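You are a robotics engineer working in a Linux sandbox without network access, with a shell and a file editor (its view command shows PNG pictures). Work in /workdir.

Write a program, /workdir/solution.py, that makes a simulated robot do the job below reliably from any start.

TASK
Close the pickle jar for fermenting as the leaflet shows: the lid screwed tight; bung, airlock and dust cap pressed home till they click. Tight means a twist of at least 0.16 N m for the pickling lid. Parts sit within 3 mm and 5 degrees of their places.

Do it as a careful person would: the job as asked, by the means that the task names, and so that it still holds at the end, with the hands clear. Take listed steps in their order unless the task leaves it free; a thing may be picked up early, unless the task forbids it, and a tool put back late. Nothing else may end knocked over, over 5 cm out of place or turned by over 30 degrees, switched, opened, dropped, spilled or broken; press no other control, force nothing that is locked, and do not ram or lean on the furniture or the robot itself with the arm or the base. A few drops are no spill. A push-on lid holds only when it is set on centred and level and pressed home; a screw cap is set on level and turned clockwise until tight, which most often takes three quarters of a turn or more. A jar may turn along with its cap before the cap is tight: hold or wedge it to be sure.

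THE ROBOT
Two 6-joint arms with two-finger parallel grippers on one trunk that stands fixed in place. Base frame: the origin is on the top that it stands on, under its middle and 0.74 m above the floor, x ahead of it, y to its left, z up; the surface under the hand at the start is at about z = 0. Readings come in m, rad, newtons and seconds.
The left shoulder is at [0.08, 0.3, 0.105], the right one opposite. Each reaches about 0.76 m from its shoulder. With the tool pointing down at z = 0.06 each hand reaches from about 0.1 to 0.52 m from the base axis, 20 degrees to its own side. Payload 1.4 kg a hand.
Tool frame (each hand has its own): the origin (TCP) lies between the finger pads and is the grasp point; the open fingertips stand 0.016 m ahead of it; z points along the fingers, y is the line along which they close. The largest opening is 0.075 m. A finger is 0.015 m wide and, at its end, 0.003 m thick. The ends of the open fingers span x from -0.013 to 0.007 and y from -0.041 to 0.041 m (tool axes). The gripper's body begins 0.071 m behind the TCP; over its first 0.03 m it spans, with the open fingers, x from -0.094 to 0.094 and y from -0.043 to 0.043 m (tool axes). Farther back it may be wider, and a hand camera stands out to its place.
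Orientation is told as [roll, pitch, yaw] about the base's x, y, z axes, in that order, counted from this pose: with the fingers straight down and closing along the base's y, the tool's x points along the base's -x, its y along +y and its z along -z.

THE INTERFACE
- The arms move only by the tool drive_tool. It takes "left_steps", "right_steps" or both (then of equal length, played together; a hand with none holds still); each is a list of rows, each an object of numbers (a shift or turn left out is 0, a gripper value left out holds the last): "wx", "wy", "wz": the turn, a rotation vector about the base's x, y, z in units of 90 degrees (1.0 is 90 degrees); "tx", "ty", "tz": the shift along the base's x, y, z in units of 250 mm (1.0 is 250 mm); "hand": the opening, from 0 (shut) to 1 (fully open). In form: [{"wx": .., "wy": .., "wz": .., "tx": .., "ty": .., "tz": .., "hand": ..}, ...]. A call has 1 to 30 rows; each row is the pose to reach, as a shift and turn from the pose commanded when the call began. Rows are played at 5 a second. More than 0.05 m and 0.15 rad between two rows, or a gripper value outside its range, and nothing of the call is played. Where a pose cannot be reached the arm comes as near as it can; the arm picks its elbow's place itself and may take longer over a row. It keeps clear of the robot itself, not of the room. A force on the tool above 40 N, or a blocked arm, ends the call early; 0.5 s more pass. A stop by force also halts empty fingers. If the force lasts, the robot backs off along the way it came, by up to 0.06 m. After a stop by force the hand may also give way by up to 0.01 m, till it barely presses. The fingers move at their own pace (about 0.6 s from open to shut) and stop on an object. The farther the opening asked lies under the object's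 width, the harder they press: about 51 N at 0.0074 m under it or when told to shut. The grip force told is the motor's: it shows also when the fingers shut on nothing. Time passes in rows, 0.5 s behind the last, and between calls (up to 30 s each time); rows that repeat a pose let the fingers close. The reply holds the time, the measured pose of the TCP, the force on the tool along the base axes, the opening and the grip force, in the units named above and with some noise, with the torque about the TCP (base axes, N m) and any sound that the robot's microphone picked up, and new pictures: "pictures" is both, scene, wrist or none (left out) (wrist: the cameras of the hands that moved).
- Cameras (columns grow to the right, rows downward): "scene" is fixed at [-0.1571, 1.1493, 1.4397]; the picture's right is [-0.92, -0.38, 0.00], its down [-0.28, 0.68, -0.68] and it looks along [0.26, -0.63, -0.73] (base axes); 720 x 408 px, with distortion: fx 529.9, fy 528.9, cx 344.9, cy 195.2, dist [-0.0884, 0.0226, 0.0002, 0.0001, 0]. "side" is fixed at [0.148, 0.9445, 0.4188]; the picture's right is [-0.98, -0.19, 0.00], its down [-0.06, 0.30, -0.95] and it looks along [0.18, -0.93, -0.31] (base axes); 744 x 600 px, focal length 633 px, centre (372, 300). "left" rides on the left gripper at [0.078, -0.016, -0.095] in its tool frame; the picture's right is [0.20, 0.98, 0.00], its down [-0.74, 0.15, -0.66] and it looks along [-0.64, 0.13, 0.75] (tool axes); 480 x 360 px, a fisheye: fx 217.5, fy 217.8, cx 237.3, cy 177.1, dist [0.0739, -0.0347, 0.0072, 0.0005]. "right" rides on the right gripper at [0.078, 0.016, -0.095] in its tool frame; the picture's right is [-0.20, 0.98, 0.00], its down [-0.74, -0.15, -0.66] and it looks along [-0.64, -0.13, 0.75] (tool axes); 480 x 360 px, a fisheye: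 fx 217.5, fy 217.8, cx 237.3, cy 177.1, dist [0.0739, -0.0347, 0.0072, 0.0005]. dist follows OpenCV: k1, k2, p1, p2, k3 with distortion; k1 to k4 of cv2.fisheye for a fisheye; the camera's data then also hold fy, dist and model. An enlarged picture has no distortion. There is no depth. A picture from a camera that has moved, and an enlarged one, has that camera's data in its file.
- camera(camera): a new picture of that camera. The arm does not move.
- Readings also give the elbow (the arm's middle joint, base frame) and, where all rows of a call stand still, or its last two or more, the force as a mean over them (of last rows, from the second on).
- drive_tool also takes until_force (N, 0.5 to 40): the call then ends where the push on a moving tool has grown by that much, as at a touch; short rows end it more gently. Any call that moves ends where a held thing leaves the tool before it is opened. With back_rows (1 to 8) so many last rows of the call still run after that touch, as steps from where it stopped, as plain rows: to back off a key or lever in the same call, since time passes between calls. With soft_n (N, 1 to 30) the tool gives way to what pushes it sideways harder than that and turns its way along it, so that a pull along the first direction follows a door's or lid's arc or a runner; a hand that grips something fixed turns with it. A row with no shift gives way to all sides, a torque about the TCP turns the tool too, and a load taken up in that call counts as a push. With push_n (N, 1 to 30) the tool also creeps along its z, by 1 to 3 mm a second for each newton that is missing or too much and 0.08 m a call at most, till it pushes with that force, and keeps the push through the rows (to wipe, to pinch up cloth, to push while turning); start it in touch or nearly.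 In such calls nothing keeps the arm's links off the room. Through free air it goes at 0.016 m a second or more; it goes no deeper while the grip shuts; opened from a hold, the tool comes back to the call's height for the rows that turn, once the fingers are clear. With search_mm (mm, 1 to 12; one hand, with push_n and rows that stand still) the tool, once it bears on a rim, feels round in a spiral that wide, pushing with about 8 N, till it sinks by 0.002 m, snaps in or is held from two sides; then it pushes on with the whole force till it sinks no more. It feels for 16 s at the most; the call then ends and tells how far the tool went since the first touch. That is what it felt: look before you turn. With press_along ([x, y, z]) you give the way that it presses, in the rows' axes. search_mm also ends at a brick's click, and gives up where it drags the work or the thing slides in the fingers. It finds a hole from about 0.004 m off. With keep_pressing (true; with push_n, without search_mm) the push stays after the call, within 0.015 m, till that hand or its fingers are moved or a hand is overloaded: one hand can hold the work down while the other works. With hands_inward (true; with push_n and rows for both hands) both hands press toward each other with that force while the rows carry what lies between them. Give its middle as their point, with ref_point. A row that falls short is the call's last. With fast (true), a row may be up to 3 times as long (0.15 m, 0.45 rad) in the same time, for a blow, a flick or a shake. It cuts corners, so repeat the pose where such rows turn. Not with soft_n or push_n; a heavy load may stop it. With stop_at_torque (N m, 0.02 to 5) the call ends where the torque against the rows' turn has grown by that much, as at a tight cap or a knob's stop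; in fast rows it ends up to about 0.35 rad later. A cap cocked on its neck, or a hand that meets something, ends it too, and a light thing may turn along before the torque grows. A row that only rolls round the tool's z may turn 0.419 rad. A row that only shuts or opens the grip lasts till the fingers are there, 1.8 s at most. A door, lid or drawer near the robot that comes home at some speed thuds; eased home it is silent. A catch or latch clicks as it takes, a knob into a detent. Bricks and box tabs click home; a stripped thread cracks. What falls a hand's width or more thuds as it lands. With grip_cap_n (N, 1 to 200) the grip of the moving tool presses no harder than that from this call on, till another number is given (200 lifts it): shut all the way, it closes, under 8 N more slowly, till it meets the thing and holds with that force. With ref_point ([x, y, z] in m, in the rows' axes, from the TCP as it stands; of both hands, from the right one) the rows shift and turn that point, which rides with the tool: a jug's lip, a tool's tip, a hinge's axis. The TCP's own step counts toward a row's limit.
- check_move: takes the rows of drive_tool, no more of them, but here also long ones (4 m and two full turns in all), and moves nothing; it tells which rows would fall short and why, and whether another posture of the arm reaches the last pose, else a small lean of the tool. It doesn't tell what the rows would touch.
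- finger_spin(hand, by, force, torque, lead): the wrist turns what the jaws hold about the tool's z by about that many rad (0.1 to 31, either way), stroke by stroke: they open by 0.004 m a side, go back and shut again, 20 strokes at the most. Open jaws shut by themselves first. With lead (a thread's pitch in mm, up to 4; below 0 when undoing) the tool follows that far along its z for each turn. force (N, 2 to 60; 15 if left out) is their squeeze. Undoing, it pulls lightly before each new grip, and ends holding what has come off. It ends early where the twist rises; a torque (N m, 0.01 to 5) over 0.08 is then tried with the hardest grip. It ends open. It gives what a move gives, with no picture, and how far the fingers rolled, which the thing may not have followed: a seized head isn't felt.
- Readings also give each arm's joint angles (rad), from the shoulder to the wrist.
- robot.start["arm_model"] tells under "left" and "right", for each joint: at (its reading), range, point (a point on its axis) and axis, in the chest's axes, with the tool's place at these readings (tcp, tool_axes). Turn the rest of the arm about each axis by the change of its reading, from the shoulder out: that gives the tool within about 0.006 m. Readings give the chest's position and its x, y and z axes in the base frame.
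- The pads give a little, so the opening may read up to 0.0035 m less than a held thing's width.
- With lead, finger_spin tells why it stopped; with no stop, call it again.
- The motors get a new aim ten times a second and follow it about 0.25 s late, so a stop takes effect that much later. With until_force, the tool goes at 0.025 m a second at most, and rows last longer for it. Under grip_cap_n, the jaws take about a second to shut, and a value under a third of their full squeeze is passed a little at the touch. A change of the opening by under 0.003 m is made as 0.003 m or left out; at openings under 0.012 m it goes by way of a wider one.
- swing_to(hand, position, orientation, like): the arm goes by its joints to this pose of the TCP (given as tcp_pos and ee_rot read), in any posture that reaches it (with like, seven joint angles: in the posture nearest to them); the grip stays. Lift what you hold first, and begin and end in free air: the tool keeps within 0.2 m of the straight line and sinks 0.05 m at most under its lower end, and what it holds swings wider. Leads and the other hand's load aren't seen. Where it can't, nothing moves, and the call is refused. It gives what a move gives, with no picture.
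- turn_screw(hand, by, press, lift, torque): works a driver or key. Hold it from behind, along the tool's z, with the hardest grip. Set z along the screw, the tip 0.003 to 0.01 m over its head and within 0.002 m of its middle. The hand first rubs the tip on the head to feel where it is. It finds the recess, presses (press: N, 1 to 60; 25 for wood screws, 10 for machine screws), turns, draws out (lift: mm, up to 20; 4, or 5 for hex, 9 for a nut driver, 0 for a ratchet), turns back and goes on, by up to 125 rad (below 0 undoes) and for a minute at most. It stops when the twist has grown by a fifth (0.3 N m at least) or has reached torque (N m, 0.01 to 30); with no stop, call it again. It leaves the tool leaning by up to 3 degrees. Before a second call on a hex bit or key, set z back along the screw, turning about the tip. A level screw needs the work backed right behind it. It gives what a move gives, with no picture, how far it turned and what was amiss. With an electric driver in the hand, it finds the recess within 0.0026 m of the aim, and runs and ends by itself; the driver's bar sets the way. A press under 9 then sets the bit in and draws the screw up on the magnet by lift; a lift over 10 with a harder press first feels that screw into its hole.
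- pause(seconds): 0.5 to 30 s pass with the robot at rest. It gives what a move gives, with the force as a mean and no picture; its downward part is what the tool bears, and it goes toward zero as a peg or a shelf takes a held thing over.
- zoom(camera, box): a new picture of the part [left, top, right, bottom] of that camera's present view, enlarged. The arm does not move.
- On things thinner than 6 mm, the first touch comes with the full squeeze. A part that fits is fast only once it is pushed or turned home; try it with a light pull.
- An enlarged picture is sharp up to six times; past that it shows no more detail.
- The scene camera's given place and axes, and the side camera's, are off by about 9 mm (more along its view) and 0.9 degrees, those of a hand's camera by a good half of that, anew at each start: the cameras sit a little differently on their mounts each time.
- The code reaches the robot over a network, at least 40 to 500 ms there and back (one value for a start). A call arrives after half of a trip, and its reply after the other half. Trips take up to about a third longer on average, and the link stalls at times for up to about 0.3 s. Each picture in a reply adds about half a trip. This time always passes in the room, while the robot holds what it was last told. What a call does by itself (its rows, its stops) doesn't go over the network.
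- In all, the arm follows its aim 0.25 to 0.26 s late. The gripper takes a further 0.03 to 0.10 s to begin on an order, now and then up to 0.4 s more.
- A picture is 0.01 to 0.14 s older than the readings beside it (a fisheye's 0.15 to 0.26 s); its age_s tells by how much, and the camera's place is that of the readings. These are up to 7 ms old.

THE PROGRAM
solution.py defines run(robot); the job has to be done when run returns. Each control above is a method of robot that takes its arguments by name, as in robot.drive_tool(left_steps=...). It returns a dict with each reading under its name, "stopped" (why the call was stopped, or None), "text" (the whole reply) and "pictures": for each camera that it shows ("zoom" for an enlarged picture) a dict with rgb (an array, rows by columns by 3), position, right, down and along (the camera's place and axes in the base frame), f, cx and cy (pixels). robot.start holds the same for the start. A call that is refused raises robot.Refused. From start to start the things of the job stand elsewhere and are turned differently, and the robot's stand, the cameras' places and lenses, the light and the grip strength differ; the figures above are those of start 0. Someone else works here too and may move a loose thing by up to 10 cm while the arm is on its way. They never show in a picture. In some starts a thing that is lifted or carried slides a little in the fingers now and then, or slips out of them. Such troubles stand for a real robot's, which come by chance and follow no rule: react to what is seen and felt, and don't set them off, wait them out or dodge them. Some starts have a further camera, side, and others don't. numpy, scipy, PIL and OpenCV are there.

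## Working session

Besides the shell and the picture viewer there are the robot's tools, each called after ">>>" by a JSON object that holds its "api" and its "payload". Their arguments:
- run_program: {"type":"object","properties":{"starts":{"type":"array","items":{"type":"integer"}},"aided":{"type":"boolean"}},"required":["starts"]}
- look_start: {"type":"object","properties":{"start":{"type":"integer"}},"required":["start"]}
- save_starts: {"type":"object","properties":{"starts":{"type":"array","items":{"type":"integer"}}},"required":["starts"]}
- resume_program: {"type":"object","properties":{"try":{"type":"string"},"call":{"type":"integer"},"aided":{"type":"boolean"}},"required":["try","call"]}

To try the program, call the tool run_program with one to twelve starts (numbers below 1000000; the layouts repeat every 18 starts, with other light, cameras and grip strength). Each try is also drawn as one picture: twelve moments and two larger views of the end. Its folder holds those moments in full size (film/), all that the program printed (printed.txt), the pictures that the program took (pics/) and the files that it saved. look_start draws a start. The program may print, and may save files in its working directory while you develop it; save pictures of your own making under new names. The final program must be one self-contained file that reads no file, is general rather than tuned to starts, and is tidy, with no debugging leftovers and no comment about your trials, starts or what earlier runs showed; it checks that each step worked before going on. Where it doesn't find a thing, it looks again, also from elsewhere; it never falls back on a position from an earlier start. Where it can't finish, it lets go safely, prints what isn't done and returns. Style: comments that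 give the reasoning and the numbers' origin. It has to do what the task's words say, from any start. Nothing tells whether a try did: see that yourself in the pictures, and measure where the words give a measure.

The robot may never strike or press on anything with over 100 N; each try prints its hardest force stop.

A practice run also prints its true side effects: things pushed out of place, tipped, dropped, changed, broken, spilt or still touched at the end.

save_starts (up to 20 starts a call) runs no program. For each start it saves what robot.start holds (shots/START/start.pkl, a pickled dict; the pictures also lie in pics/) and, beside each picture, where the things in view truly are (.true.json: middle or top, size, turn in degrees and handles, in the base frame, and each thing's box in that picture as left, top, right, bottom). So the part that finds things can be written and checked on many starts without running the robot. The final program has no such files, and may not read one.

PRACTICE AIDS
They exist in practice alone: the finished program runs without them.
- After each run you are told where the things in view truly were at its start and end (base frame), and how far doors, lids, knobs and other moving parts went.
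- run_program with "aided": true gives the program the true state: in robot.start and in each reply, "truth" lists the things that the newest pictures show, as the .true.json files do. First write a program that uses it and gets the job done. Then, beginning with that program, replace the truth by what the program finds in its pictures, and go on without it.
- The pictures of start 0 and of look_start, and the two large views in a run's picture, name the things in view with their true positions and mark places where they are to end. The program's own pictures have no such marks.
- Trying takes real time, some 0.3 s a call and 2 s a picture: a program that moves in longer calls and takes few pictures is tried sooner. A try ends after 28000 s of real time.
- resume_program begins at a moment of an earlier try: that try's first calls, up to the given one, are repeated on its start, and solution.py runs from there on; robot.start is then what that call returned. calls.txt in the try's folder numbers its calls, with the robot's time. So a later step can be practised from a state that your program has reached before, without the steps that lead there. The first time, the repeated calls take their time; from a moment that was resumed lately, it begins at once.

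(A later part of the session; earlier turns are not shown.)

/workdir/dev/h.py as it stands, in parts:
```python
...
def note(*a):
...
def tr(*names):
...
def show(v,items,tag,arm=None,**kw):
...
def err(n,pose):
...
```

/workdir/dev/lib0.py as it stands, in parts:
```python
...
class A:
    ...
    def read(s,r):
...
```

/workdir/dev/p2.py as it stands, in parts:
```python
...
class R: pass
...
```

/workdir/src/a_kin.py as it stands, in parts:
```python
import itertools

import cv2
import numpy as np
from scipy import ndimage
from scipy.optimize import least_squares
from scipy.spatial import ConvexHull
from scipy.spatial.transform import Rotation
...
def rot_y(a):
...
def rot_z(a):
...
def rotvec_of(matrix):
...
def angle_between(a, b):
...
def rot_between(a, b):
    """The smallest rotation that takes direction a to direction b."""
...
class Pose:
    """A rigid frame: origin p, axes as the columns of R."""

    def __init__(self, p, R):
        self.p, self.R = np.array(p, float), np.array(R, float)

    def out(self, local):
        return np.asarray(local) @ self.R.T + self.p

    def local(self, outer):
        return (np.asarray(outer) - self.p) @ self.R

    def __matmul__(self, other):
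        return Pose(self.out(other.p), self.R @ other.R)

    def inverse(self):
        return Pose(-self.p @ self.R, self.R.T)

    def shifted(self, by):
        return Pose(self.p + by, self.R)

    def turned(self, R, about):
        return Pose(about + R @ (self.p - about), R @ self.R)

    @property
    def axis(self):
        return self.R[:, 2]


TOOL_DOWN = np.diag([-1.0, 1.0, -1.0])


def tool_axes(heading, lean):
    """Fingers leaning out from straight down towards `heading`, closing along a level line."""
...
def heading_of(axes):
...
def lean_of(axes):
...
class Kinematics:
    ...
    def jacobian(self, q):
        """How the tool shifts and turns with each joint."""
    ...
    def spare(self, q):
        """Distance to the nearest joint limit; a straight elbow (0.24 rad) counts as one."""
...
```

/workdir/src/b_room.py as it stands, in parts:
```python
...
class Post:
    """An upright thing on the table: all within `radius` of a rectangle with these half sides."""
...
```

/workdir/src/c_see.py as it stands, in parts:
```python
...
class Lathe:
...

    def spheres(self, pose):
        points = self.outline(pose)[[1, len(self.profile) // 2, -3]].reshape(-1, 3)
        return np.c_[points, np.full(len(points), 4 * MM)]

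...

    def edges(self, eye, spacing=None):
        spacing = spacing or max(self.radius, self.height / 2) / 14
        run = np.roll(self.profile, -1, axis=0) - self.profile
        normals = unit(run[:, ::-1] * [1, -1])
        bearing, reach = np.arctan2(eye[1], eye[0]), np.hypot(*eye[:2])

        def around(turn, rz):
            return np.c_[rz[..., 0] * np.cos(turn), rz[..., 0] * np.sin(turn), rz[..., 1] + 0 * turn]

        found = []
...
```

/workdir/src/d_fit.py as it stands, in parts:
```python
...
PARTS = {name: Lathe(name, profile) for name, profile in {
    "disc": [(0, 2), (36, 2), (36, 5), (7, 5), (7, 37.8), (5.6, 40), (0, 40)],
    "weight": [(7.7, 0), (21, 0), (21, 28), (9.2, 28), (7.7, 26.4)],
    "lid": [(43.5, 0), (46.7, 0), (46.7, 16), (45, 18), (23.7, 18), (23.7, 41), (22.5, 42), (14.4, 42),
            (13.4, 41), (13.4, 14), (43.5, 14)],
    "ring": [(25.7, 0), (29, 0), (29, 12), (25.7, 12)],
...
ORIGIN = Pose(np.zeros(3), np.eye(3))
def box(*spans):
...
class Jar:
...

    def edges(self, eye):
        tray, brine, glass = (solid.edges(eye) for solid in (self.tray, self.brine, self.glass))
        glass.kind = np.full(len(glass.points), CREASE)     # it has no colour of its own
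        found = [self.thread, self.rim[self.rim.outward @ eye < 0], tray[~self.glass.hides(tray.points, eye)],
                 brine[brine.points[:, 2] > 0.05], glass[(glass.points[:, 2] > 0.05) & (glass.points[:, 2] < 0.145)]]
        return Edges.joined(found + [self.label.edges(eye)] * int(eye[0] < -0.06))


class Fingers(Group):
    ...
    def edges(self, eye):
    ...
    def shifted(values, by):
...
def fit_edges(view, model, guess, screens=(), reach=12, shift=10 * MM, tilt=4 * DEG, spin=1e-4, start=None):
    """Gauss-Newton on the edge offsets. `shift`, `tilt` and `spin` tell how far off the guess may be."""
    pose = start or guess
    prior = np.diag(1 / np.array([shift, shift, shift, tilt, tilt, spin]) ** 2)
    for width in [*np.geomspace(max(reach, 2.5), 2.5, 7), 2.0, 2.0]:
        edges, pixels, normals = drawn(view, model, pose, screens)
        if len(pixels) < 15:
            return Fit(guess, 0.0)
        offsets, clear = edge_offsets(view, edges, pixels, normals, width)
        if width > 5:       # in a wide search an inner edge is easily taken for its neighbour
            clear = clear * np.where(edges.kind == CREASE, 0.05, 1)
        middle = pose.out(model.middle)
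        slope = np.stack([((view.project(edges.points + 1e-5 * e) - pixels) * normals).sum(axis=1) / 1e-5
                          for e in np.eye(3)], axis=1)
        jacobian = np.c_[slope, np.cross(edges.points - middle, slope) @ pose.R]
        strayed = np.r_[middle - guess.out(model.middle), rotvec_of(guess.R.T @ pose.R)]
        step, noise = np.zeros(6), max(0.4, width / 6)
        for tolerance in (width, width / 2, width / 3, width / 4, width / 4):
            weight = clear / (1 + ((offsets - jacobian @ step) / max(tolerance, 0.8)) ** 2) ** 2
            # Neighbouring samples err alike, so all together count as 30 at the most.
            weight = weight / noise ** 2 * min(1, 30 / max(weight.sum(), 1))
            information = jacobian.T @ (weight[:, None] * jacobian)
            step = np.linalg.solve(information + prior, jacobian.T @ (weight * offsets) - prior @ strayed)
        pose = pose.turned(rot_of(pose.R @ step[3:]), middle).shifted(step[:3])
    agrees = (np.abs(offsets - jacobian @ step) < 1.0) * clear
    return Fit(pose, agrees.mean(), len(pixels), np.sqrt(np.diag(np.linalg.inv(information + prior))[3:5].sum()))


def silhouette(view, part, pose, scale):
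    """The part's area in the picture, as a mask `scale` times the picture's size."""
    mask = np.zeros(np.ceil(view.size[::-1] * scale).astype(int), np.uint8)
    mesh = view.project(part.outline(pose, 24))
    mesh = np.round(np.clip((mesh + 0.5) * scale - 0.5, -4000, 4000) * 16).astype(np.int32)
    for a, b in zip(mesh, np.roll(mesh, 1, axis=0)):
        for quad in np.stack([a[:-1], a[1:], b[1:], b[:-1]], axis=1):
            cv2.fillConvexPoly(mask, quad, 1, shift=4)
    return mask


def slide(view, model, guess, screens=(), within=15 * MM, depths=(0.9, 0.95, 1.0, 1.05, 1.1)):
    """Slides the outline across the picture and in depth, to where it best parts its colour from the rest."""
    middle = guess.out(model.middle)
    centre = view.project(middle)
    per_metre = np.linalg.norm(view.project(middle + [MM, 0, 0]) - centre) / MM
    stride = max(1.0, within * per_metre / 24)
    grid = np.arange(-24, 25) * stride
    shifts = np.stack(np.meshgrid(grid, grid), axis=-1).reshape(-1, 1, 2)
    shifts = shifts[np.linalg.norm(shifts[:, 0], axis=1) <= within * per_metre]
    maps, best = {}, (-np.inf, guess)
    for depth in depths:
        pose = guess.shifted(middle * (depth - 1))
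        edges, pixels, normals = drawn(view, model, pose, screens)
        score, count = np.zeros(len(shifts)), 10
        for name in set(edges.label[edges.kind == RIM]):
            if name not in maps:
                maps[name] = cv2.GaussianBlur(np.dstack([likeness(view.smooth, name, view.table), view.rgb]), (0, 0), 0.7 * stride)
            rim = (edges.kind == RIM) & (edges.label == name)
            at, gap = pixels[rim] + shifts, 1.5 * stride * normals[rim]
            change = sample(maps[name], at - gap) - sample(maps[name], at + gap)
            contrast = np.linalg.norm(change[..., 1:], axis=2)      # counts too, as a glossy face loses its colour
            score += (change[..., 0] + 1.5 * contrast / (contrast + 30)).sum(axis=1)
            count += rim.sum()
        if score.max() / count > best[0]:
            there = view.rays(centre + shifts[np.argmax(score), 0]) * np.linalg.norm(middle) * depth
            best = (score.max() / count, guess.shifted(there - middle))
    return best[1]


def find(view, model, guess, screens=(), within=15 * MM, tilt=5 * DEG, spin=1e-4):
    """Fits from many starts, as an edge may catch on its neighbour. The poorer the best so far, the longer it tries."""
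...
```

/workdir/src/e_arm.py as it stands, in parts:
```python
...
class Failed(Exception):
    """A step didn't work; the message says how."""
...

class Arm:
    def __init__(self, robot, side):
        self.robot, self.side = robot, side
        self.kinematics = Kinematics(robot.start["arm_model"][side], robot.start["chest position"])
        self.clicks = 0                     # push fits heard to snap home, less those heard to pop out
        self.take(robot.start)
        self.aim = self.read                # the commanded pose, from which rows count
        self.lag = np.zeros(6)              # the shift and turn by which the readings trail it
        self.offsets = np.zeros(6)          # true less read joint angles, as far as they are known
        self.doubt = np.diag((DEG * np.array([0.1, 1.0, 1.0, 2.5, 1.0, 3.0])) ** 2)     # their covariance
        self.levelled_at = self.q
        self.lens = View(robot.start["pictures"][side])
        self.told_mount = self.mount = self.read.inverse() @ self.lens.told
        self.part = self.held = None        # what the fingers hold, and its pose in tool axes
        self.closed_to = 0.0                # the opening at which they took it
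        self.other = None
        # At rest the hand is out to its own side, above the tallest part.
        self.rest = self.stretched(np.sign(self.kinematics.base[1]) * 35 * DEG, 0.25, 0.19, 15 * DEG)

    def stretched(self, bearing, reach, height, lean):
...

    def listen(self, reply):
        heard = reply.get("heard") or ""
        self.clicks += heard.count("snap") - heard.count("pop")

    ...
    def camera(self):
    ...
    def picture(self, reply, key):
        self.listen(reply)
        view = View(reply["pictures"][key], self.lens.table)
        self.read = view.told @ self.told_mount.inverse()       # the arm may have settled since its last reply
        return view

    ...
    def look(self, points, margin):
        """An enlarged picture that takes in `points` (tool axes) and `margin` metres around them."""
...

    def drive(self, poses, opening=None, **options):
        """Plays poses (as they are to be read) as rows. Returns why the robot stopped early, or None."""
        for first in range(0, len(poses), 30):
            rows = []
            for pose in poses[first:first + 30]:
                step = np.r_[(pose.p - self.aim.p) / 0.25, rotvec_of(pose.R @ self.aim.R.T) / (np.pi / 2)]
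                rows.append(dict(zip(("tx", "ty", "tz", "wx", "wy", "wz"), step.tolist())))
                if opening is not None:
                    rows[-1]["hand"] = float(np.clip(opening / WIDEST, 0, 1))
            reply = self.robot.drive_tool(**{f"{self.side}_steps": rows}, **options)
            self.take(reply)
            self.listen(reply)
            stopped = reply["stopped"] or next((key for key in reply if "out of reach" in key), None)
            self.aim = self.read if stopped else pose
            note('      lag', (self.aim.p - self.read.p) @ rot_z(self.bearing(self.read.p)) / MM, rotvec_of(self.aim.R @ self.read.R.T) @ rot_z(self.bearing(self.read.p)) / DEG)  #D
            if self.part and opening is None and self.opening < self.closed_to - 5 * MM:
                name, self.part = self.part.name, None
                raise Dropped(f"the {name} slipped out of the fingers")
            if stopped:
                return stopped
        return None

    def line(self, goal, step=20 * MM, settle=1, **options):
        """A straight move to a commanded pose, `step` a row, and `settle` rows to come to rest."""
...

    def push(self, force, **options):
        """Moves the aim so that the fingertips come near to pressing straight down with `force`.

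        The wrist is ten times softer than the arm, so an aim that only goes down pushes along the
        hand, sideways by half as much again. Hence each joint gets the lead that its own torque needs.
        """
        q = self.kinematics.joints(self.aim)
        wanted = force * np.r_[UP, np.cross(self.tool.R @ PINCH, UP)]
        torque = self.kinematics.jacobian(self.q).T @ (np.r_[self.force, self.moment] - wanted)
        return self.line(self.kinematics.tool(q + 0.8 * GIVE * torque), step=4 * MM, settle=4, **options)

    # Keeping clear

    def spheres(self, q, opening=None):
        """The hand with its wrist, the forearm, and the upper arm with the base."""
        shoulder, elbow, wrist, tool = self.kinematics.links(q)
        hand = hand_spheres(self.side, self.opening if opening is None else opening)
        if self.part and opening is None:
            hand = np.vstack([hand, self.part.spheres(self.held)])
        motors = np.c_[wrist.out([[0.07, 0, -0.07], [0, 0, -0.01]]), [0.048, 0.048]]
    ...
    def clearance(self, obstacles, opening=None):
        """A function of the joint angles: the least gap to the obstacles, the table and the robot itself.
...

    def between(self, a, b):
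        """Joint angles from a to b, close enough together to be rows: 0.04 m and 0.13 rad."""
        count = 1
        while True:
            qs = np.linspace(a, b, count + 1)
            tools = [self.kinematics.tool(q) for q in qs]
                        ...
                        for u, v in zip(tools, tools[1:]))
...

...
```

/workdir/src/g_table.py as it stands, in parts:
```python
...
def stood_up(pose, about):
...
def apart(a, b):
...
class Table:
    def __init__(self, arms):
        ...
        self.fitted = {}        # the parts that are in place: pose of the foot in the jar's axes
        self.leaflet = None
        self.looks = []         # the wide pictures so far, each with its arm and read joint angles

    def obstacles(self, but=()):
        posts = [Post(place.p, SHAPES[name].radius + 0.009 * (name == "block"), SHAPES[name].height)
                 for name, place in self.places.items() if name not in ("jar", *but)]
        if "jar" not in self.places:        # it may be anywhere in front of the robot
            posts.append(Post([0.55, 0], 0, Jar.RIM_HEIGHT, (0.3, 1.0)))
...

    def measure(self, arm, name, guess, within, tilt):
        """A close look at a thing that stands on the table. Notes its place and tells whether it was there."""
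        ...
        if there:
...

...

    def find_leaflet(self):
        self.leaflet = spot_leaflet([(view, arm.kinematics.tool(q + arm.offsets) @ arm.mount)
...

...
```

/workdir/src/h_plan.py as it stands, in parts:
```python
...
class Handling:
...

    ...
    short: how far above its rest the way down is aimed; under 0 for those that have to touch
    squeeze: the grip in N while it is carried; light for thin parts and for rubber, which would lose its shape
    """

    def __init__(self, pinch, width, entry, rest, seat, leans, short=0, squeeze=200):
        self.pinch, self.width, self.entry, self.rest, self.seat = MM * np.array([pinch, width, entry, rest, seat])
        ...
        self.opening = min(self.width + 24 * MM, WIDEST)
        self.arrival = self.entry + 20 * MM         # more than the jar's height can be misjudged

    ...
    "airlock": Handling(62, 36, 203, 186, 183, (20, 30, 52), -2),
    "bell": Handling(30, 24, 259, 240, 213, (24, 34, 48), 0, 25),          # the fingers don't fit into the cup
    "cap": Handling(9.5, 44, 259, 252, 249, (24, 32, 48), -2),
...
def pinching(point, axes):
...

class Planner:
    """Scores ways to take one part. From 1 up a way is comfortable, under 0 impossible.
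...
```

```bash
cd /workdir && cp -r src dev/src_v1 && python - <<'E'
def sub(p,a,b,n=1):
    s=open(p).read();assert s.count(a)>=1,(p,a);open(p,'w').write(s.replace(a,b) if n==0 else s.replace(a,b,n))
def cut(p,a,b,new=''):
    s=open(p).read();i=s.index(a);j=s.index(b,i) if b else len(s);open(p,'w').write(s[:i]+new+s[j:])
open('/workdir/dev/ed.py','w').write('''def sub(p,a,b,n=1):
    p='/workdir/src/'+p+'.py';s=open(p).read();assert s.count(a)>=1,(p,a);open(p,'w').write(s.replace(a,b) if n==0 else s.replace(a,b,n))
def cut(p,a,b,new=''):
    p='/workdir/src/'+p+'.py';s=open(p).read();i=s.index(a);j=s.index(b,i) if b else len(s);open(p,'w').write(s[:i]+new+s[j:])
''')
exec(open('/workdir/dev/ed.py').read())
sub('a_kin','from scipy.optimize import least_squares\n','')
sub('a_kin','import itertools\n','import itertools\nimport re\n')
sub('a_kin','''    @property
    def axis(self):
        return self.R[:, 2]
''','''    @property
    def axis(self):
        return self.R[:, 2]

    @property
    def tilt(self):
        return angle_between(self.axis, UP)
''')
cut('d_fit','def silhouette(','def slide(')
sub('d_fit','if len(pixels) < 15:','if len(pixels) < 8:')
sub('c_see','''    def spheres(self, pose):''','''    def span(self, pose):
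        """The heights of its lowest and its highest point."""
        heights = self.outline(pose, 24)[..., 2]
        return heights.min(), heights.max()

    def spheres(self, pose):''')
sub('c_see','''    def edges(self, eye, spacing=None):
        spacing = spacing or max''','''    def edges(self, eye):
        spacing = max''')
open('/workdir/src/d_fit.py','a').write('''

def find_tumbled(view, part, guess, screens, within, up):
    """Also tries the part leaning, lying and upside down. `up` is the vertical in camera axes."""
    def evidence(fit):      # the outline may be the same either way up, so every further edge counts
        return fit.count * (2 * fit.support - 0.9)

    kept = find(view, part, guess, screens, within)
    level = rot_between(UP, up)
    axes = [level @ rot_z(heading * DEG) @ rot_y(tilt * DEG) @ UP
            for tilt, step in ((0, 360), (30, 60), (90, 20), (130, 45), (180, 360)) for heading in range(0, 360, step)]
    fits = []
    for pose, axis in [(kept.pose, -kept.pose.axis), *((guess, axis) for axis in axes)]:
        start = pose.turned(rot_between(pose.axis, axis), pose.out(part.middle))
        start = slide(view, part, start, screens, max(within, 20 * MM))
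        fits.append(fit_edges(view, part, start, screens, 14, within, 15 * DEG))
    fits = [find(view, part, fit.pose, screens, 8 * MM, 10 * DEG) for fit in sorted(fits, key=evidence)[-3:]]
    best = max(fits, key=evidence)
    return best if evidence(best) > 1.1 * evidence(kept) + 5 else kept
''')
# arm
sub('e_arm','''class Arm:
    def __init__(self, robot, side):
        self.robot, self.side = robot, side
''','''class Ear:
    """Counts the push fits that have yet to click. One that pops out again is due anew."""

    def __init__(self):
        self.due = 0

    def listen(self, reply):
        for sound in re.findall("snap|pop", reply.get("heard") or ""):
            self.due = self.due + 1 if sound == "pop" else max(self.due - 1, 0)


class Arm:
    def __init__(self, robot, side, ear):
        self.robot, self.side, self.ear = robot, side, ear
''')
cut('e_arm','        self.clicks = 0 ','        self.take(robot.start)')
cut('e_arm','    def listen(self, reply):\n        heard','    @property')
sub('e_arm','self.listen(reply)','self.ear.listen(reply)',0)
cut('e_arm','    def drive(','            self.take(reply)','''    def rows(self, poses, opening=None):
        """Poses, as they are to be read, in the form that the robot takes."""
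        rows = []
        for pose in poses:
            step = np.r_[(pose.p - self.aim.p) / 0.25, rotvec_of(pose.R @ self.aim.R.T) / (np.pi / 2)]
            rows.append(dict(zip(("tx", "ty", "tz", "wx", "wy", "wz"), step.tolist())))
            if opening is not None:
                rows[-1]["hand"] = float(np.clip(opening / WIDEST, 0, 1))
        return {f"{self.side}_steps": rows}

    def drive(self, poses, opening=None, **options):
        """Plays poses as rows. Returns why the robot stopped early, or None."""
        for first in range(0, len(poses), 30):
            batch = poses[first:first + 30]
            reply = self.robot.drive_tool(**self.rows(batch, opening), **options)
''')
sub('e_arm','self.aim = self.read if stopped else pose','self.aim = self.read if stopped else batch[-1]')
sub('e_arm','if self.part and opening is None and self.opening','if self.part and self.opening')
cut('e_arm','    def push(','    # Keeping clear','''    def push(self, force):
        """Moves the aim so that the fingertips come near to pressing the held part straight down with `force`.

        The wrist is ten times softer than the arm, so an aim that only goes down pushes along the
        hand, sideways by half as much again. Hence each joint gets the lead that its own torque needs.
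        The grip is only as firm as the push needs: then the part can swivel between the pads, and
        the hand can't lever the bung out, which takes about 0.3 N m.
        """
        wanted = force * np.r_[UP, np.cross(self.tool.R @ PINCH, UP)]
        torque = self.kinematics.jacobian(self.q).T @ (np.r_[self.force, self.moment] - wanted)
        goal = self.kinematics.tool(self.kinematics.joints(self.aim) + 0.8 * GIVE * torque)
        squeeze = 4 + 1.3 * max(abs(force), 0.7 * self.force[2])
        return self.line(goal, step=4 * MM, settle=4, opening=0, grip_cap_n=float(squeeze))

''')
sub('e_arm','''    def between(self, a, b):''','''    def room_at_base(self, tool):
        """How far the gripper's body stays outside the zone in which the robot may refuse a pose as too near its base."""
        return np.linalg.norm((tool.out(PALM_SPHERES[-3, :3]) - self.kinematics.base)[:2]) - 0.21

    def is_allowed(self, tool):
        """Asks the robot whether it would go to a low pose, and to one a little nearer to its base."""
        if self.room_at_base(tool) > 0.02:
            return True
        bearing = self.bearing(tool.p)
        nearer = tool.shifted(rot_z(bearing) @ [-10 * MM, 0, -4 * MM])
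        stops = [self.aim, self.stretched(bearing, 0.3, 0.225, 22 * DEG),
                 *map(self.reading_for, (tool.shifted(0.07 * UP), nearer))]
        qs = [self.kinematics.joints(pose) for pose in stops]
        poses = [self.kinematics.tool(q) for a, b in zip(qs, qs[1:]) for q in np.linspace(a, b, 9)[1:]]
        short = self.robot.check_move(**self.rows(poses))["text"].split("(")[0]
        note('allowed?', self.side, round(self.room_at_base(tool) / MM), round(lean_of(tool.R) / DEG), short[-40:])  #D
        return str(len(poses)) not in re.findall(r"\\d+", short)

    def between(self, a, b):''')
# table
sub('g_table','''        self.leaflet = None
''','''        self.tumbled = set()    # the parts that have fallen or been moved, and so may lie any way up
        self.barred = []        # arms with poses that they couldn't get to
        self.leaflet = None
''')
cut('g_table','        posts = [Post(place.p','        if "jar" not in self.places','''        posts = []
        for name, place in self.places.items():
            if name not in ("jar", *but):
                middle, points = place.out(SHAPES[name].middle), SHAPES[name].outline(place)
                radius = np.linalg.norm((points - middle)[..., :2], axis=-1).max()
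                posts.append(Post(middle, radius + 0.009 * (name == "block"), points[..., 2].max()))      # its corners
''')
cut('g_table','    def measure(','    def find_leaflet','''    def measure(self, arm, name, guess, within, tilt=5 * DEG):
        """A close look at a thing on the table. Notes its place and tells whether it was there."""
        model, tumbled = PARTS.get(name, JAR), name in self.tumbled
        outline = SHAPES[name].outline(arm.tool.inverse() @ guess).reshape(-1, 3)
        view = arm.look(outline, within + (0.02 if name == "jar" else 0.005))
        start, screens = arm.camera.inverse() @ guess, arm.screens()
        if tumbled and within > 10 * MM:
            fit = find_tumbled(view, model, start, screens, within, UP @ arm.camera.R)
        else:
            fit = find(view, model, start, screens, within, tilt, 5 * DEG if name == "jar" else 1e-4)
        seen = arm.camera @ fit.pose
        standing = seen.tilt < 6 * DEG and abs(seen.p[2]) < 15 * MM if tumbled else seen.tilt < 2 * tilt + 3 * DEG
        there = fit.support > SEEN and (standing or tumbled)
        if there and standing:
            arm.level(fit, 0.0)
            self.places[name] = stood_up(arm.camera @ fit.pose, model.middle)
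        elif there:
            self.places[name] = seen
        note('measure', name, 'sup', fit.support, fit.count, 'wob', fit.wobble / DEG, 'moved', (seen.p - guess.p) / MM, 'axis', seen.axis[:2] / DEG, 'err', err(name, arm.camera @ fit.pose), 'off', arm.offsets / DEG, f'TUMBLED {seen.tilt / DEG:.0f} {tr(name)}' if tumbled else '', '' if there else 'NOT THERE'); show(view, [(model, fit.pose, screens)], name, arm=arm, start=(start.p, start.R), within=within)  #D
        return there

    def take_in(self, arm, view, wanted=()):
        """Learns from a wide picture where the wanted things are, and whether others have been moved."""
        self.looks.append((view, arm, arm.q - arm.offsets))
        for name in ("jar", *PARTS, "block"):
            if name not in (*wanted, *self.places, "block"):
                continue
            known, middle = self.places.get(name), SHAPES[name].middle
            for score, place in spot(view, arm.camera, name)[:2]:
                distance = np.linalg.norm(place.p - arm.camera.p)
                if name in wanted and not known:
                    likely = score > (0.25 if name in self.tumbled else 0.45)       # lying, it has another outline
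                    if likely and distance < 0.62 and self.measure(arm, name, place, 0.1 * distance):
                        break
                elif name != "jar" and score > (0.72 if name == "block" else 0.8) and distance < 0.42:
                    note('update', name, score, distance, 'was', name in self.places and err(name, self.places[name]), 'now', err(name, place))  #D
                    self.places[name] = known.shifted((place.p - known.out(middle)) * [1, 1, 0]) if name in self.tumbled else place
                    break

''')
# planner
sub('h_plan','''    squeeze: the grip in N while it is carried; light for thin parts and for rubber, which would lose its shape
''','''    squeeze: the grip in N while it is carried; light for thin parts and for rubber, which would lose its shape
    above: how far above the entry it arrives, which is more than the jar's height can be misjudged;
        the hand goes back there to check its work
''')
sub('h_plan','short=0, squeeze=200):','short=0, squeeze=200, above=20):')
sub('h_plan',"self.entry + 20 * MM         # more than the jar's height can be misjudged","self.entry + above * MM")
sub('h_plan',"0, 25),          # the fingers don't fit into the cup","0, 25, 45),      # the fingers don't fit into the cup")
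cut('h_plan','class Planner:',None,'''class Stance:
    """An arm's pose at a part on the table: its score, the tool's pose and the part's."""

    def __init__(self, score, arm=None, tool=None, place=None):
        self.score, self.arm, self.tool, self.place = score, arm, tool, place

    def following(self, place):
        """The tool's pose if the part is found a little elsewhere; its turn about its own axis doesn't matter."""
        return self.tool.turned(rot_between(self.place.axis, place.axis), self.place.p).shifted(place.p - self.place.p)


class Planner:
    """Scores ways to take one part. From 1 up a way is comfortable, under 0 impossible.

    All parts are round, so the hand may come from any side; only its lean against the part's axis
    stays the same from the table to the jar. Where no arm can do both, the part is first set down
    nearer. A fallen part is stood up likewise: taken leaning one way, and set down leaning the other.
    """

    TWISTS = sorted(range(-170, 181, 10), key=abs)

    def __init__(self, table, name):
        self.table, self.part, self.how = table, PARTS[name], HANDLING[name]
        self.others = table.obstacles(but=[name])
        self.on_table = {arm: arm.clearance(self.others, self.how.opening) for arm in table.arms}
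        self.at_jar = {arm: arm.clearance(table.obstacles(but=["jar"]), self.how.opening) for arm in table.arms}
        self.place = table.places[name]
        if self.part.span(self.place)[0] < 15 * MM:
            self.place = self.lowered(self.place)
        self.fallen = self.place.tilt > 45 * DEG
        self.pinch = min(self.how.pinch, self.part.height - 9 * MM) if self.fallen else self.how.pinch

    def lowered(self, place):
        return place.shifted(-self.part.span(place)[0] * UP)

    @staticmethod
    def ease(arm, gap, tools):
        """Counted in 0.12 rad to the joints' limits and 20 mm of room."""
        qs = [arm.kinematics.joints(tool) for tool in tools]
        joints = min(1.4, *(arm.spare(q) / 0.12 for q in qs))
        return joints - 1 if joints < 0 else min(joints, *(gap(q) / 0.02 for q in qs))

    def ease_on_table(self, arm, tool):
        if any(arm is other and apart(tool, pose) < 25 * MM and np.linalg.norm(rotvec_of(tool.R.T @ pose.R)) < 13 * DEG
               for other, pose in self.table.barred):
            return -1
        tools = [tool.shifted(z * UP) for z in (0, 0.035, 0.075)]
        return min(self.ease(arm, self.on_table[arm], tools), 1.2 * np.exp(arm.room_at_base(tool) / 0.06))

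    def stance(self, arm, lean, place, pinch):
        """The best side to come from, with the fingers closing level; straight from the shoulder is preferred."""
        best, point = Stance(-np.inf), place.out(pinch * UP)
        bearing, tipped = arm.bearing(point), rot_between(UP, place.axis)
        for twist in self.TWISTS:
            axes = tipped @ tool_axes(bearing + twist * DEG, lean * DEG)
            liking = 1 - abs(heading_of(rot_z(-bearing) @ axes)) / 12 - abs(axes[2, 1])
            if best.score < 1.4 * liking and abs(axes[2, 1]) < 0.2 and axes[2, 2] < -0.35:
                tool = pinching(point, axes)
                best = max(best, Stance(self.ease_on_table(arm, tool) * liking, arm, tool, place), key=lambda s: s.score)
        return best

    def ease_at_jar(self, arm, lean):
        jar, how = self.table.places["jar"].p, self.how
        stops = [(how.arrival, 0), (how.rest, 0)] + [(how.seat, -STROKE), (how.rest, STROKE)] * (self.part.name == "lid")
        return self.ease(arm, self.at_jar[arm], [
            pinching(jar + (z + how.pinch) * UP, tool_axes(arm.bearing(jar) + twist, lean * DEG)) for z, twist in stops])

    def landing(self, lean, tilt):
        """How to set the part down upright (tilt 0) or on its side (90 or -90), if it is held at this lean.

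        Returns a score and the hand's lean. The camera or the fingers' backs meet the table beyond
        a lean that grows with the height; the part has to tip the rest of the way by itself.
        """
        radius, height = self.part.radius, self.part.height
        sole = self.part.profile[1, 0]
        tips_back = np.arctan2(*((0.4 * height, radius) if tilt else (sole, 0.6 * height))) / DEG
        raised = (radius if tilt else self.pinch) / MM
        wanted = (lean - tilt + 180) % 360 - 180
        possible = np.clip(wanted, -23 - 0.45 * raised, 42 + 0.36 * raised)
        return 1 - abs(wanted - possible) / tips_back, possible, wanted - possible + tilt

    def relay(self, takes, second, to_beat):
        """The best way to set the part down where it can be taken better: a score and two stances."""
        # Setting a part down costs little, but the airlock has to balance on its stem again.
        worth = 0.05 if self.part.name == "airlock" and not self.fallen else 0.4
        ways = [(worth * (0.3 if tilt else 1) * min(take.score, 1) * self.landing(lean, tilt)[0], take, lean, tilt)
                for (_, lean), take in takes.items() if take.score > 0 for tilt in ((0, 90, -90) if self.fallen else [0])]
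        ways.sort(key=lambda way: 1e-5 * abs(way[2] - self.how.leans[1]) - way[0])
        # Between the shoulders there is sure to be table.
        points = np.array(box(np.arange(0.15, 0.5, 0.04), np.arange(-0.3, 0.31, 0.04), [0.0]))
        size = np.hypot(self.part.radius, self.part.height / 2 * self.fallen)
        room = np.min([thing.distance(points + 0.005 * UP) for thing in self.others], axis=0) - size
        best = (to_beat, None, None)
        for tilted in (False, True):
            for (most, take, lean, tilt), index in itertools.product([way for way in ways if bool(way[3]) == tilted][:4], np.argsort(-room)):
                score, spot = most * min(room[index] / 0.04, 1), ORIGIN.shifted(points[index])
                if score < 1.25 * best[0] + 1e-4:
                    continue
                _, hand, turned = self.landing(lean, tilt)
                if tilt:        # it is laid so that the same hand can then stand it up
                    put = then = self.stance(take.arm, 8 - 0.4 * tilt, spot, self.part.radius)
                else:
                    put, then = self.stance(take.arm, hand, spot, self.pinch), self.stance(*second, spot, self.how.pinch)
                score *= min(put.score / 0.5, then.score / 0.5, 1)
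                if score > best[0]:
                    heading = heading_of(put.tool.R)
                    place = self.lowered(spot.turned(rot_z(heading) @ rot_y(turned * DEG), spot.out(self.pinch * UP)))
                    tool = pinching(place.out(self.pinch * UP), tool_axes(heading, hand * DEG))
                    best = (score, take, Stance(score, take.arm, tool, place))
        return best

    def best_way(self):
        least, best, most = self.how.leans
        takes = {way: self.stance(*way, self.place, self.pinch)
                 for way in itertools.product(self.table.arms, range(-180, 180, 4))}
        fits = {way: self.ease_at_jar(*way) for way in takes if least <= way[1] <= most}

        def liking(way):
            return 1 - 0.012 * abs(way[1] - best)

        direct = max(fits, key=lambda way: min(fits[way], takes[way].score) * liking(way))
        ease = -1 if self.fallen else min(fits[direct], takes[direct].score)
        score, take, put = self.relay(takes, max(fits, key=lambda way: fits[way] * liking(way)), max(ease, 0))
        if not take and ease < -0.1:        # the spheres are about 2 mm fatter than the hand
            raise Failed(f"no hand can get at the {self.part.name}")
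        t_ = take or takes[direct]; note('PLAN', self.part.name, score, t_.arm.side, 'lean', round(lean_of(t_.tool.R) / DEG), 'twist', round((heading_of(t_.tool.R) - t_.arm.bearing(t_.tool.p)) / DEG), 'direct', ease, *(('via', put.place.p / MM, 'tilt', put.place.tilt / DEG, 'lean', lean_of(put.tool.R) / DEG) if put else ()))  #D
        return take or takes[direct], put

    def choose(self):
        """The stance in which to take the part, and the one in which to set it down (None for the jar)."""
        while True:
            take, put = self.best_way()
            refused = [(s.arm, s.tool) for s in (take, put) if s and not s.arm.is_allowed(s.tool)]
            if not refused:
                return take, put
            self.table.barred += refused
''')
E
cat dev/p2.py
```

```text
exec(open('/workdir/dev/h.py').read())
class R: pass
Dev.log=sys.stdout
for S in map(int,sys.argv[1:]):
    r=R();r.start=pickle.load(open(f'shots/{S}/start.pkl','rb'))
    T={NAMES[t['name']]:t for f in glob.glob(f'shots/{S}/pics/*.true.json') for t in json.load(open(f))['things']}
    job=Job(r);tb=job.table
    for n in SHAPES:
        if n in T: tb.places[n]=ORIGIN.shifted([*T[n]['centre'][:2],0])
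    t=T['leaflet'];h=np.radians(t['yaw']+90);tb.leaflet=Leaflet(np.array(t['centre'][:2])-.0965*np.array([np.cos(h),np.sin(h)]),h)
    print('START',S)
    for n in PARTS:
        t0=time.time()
        try: Planner(tb,n).choose()
        except Failed as e: print(e)
        if time.time()-t0>3: print('   took',time.time()-t0)
        del tb.places[n];tb.fitted[n]=ORIGIN.shifted(UP*HANDLING[n].seat)
```

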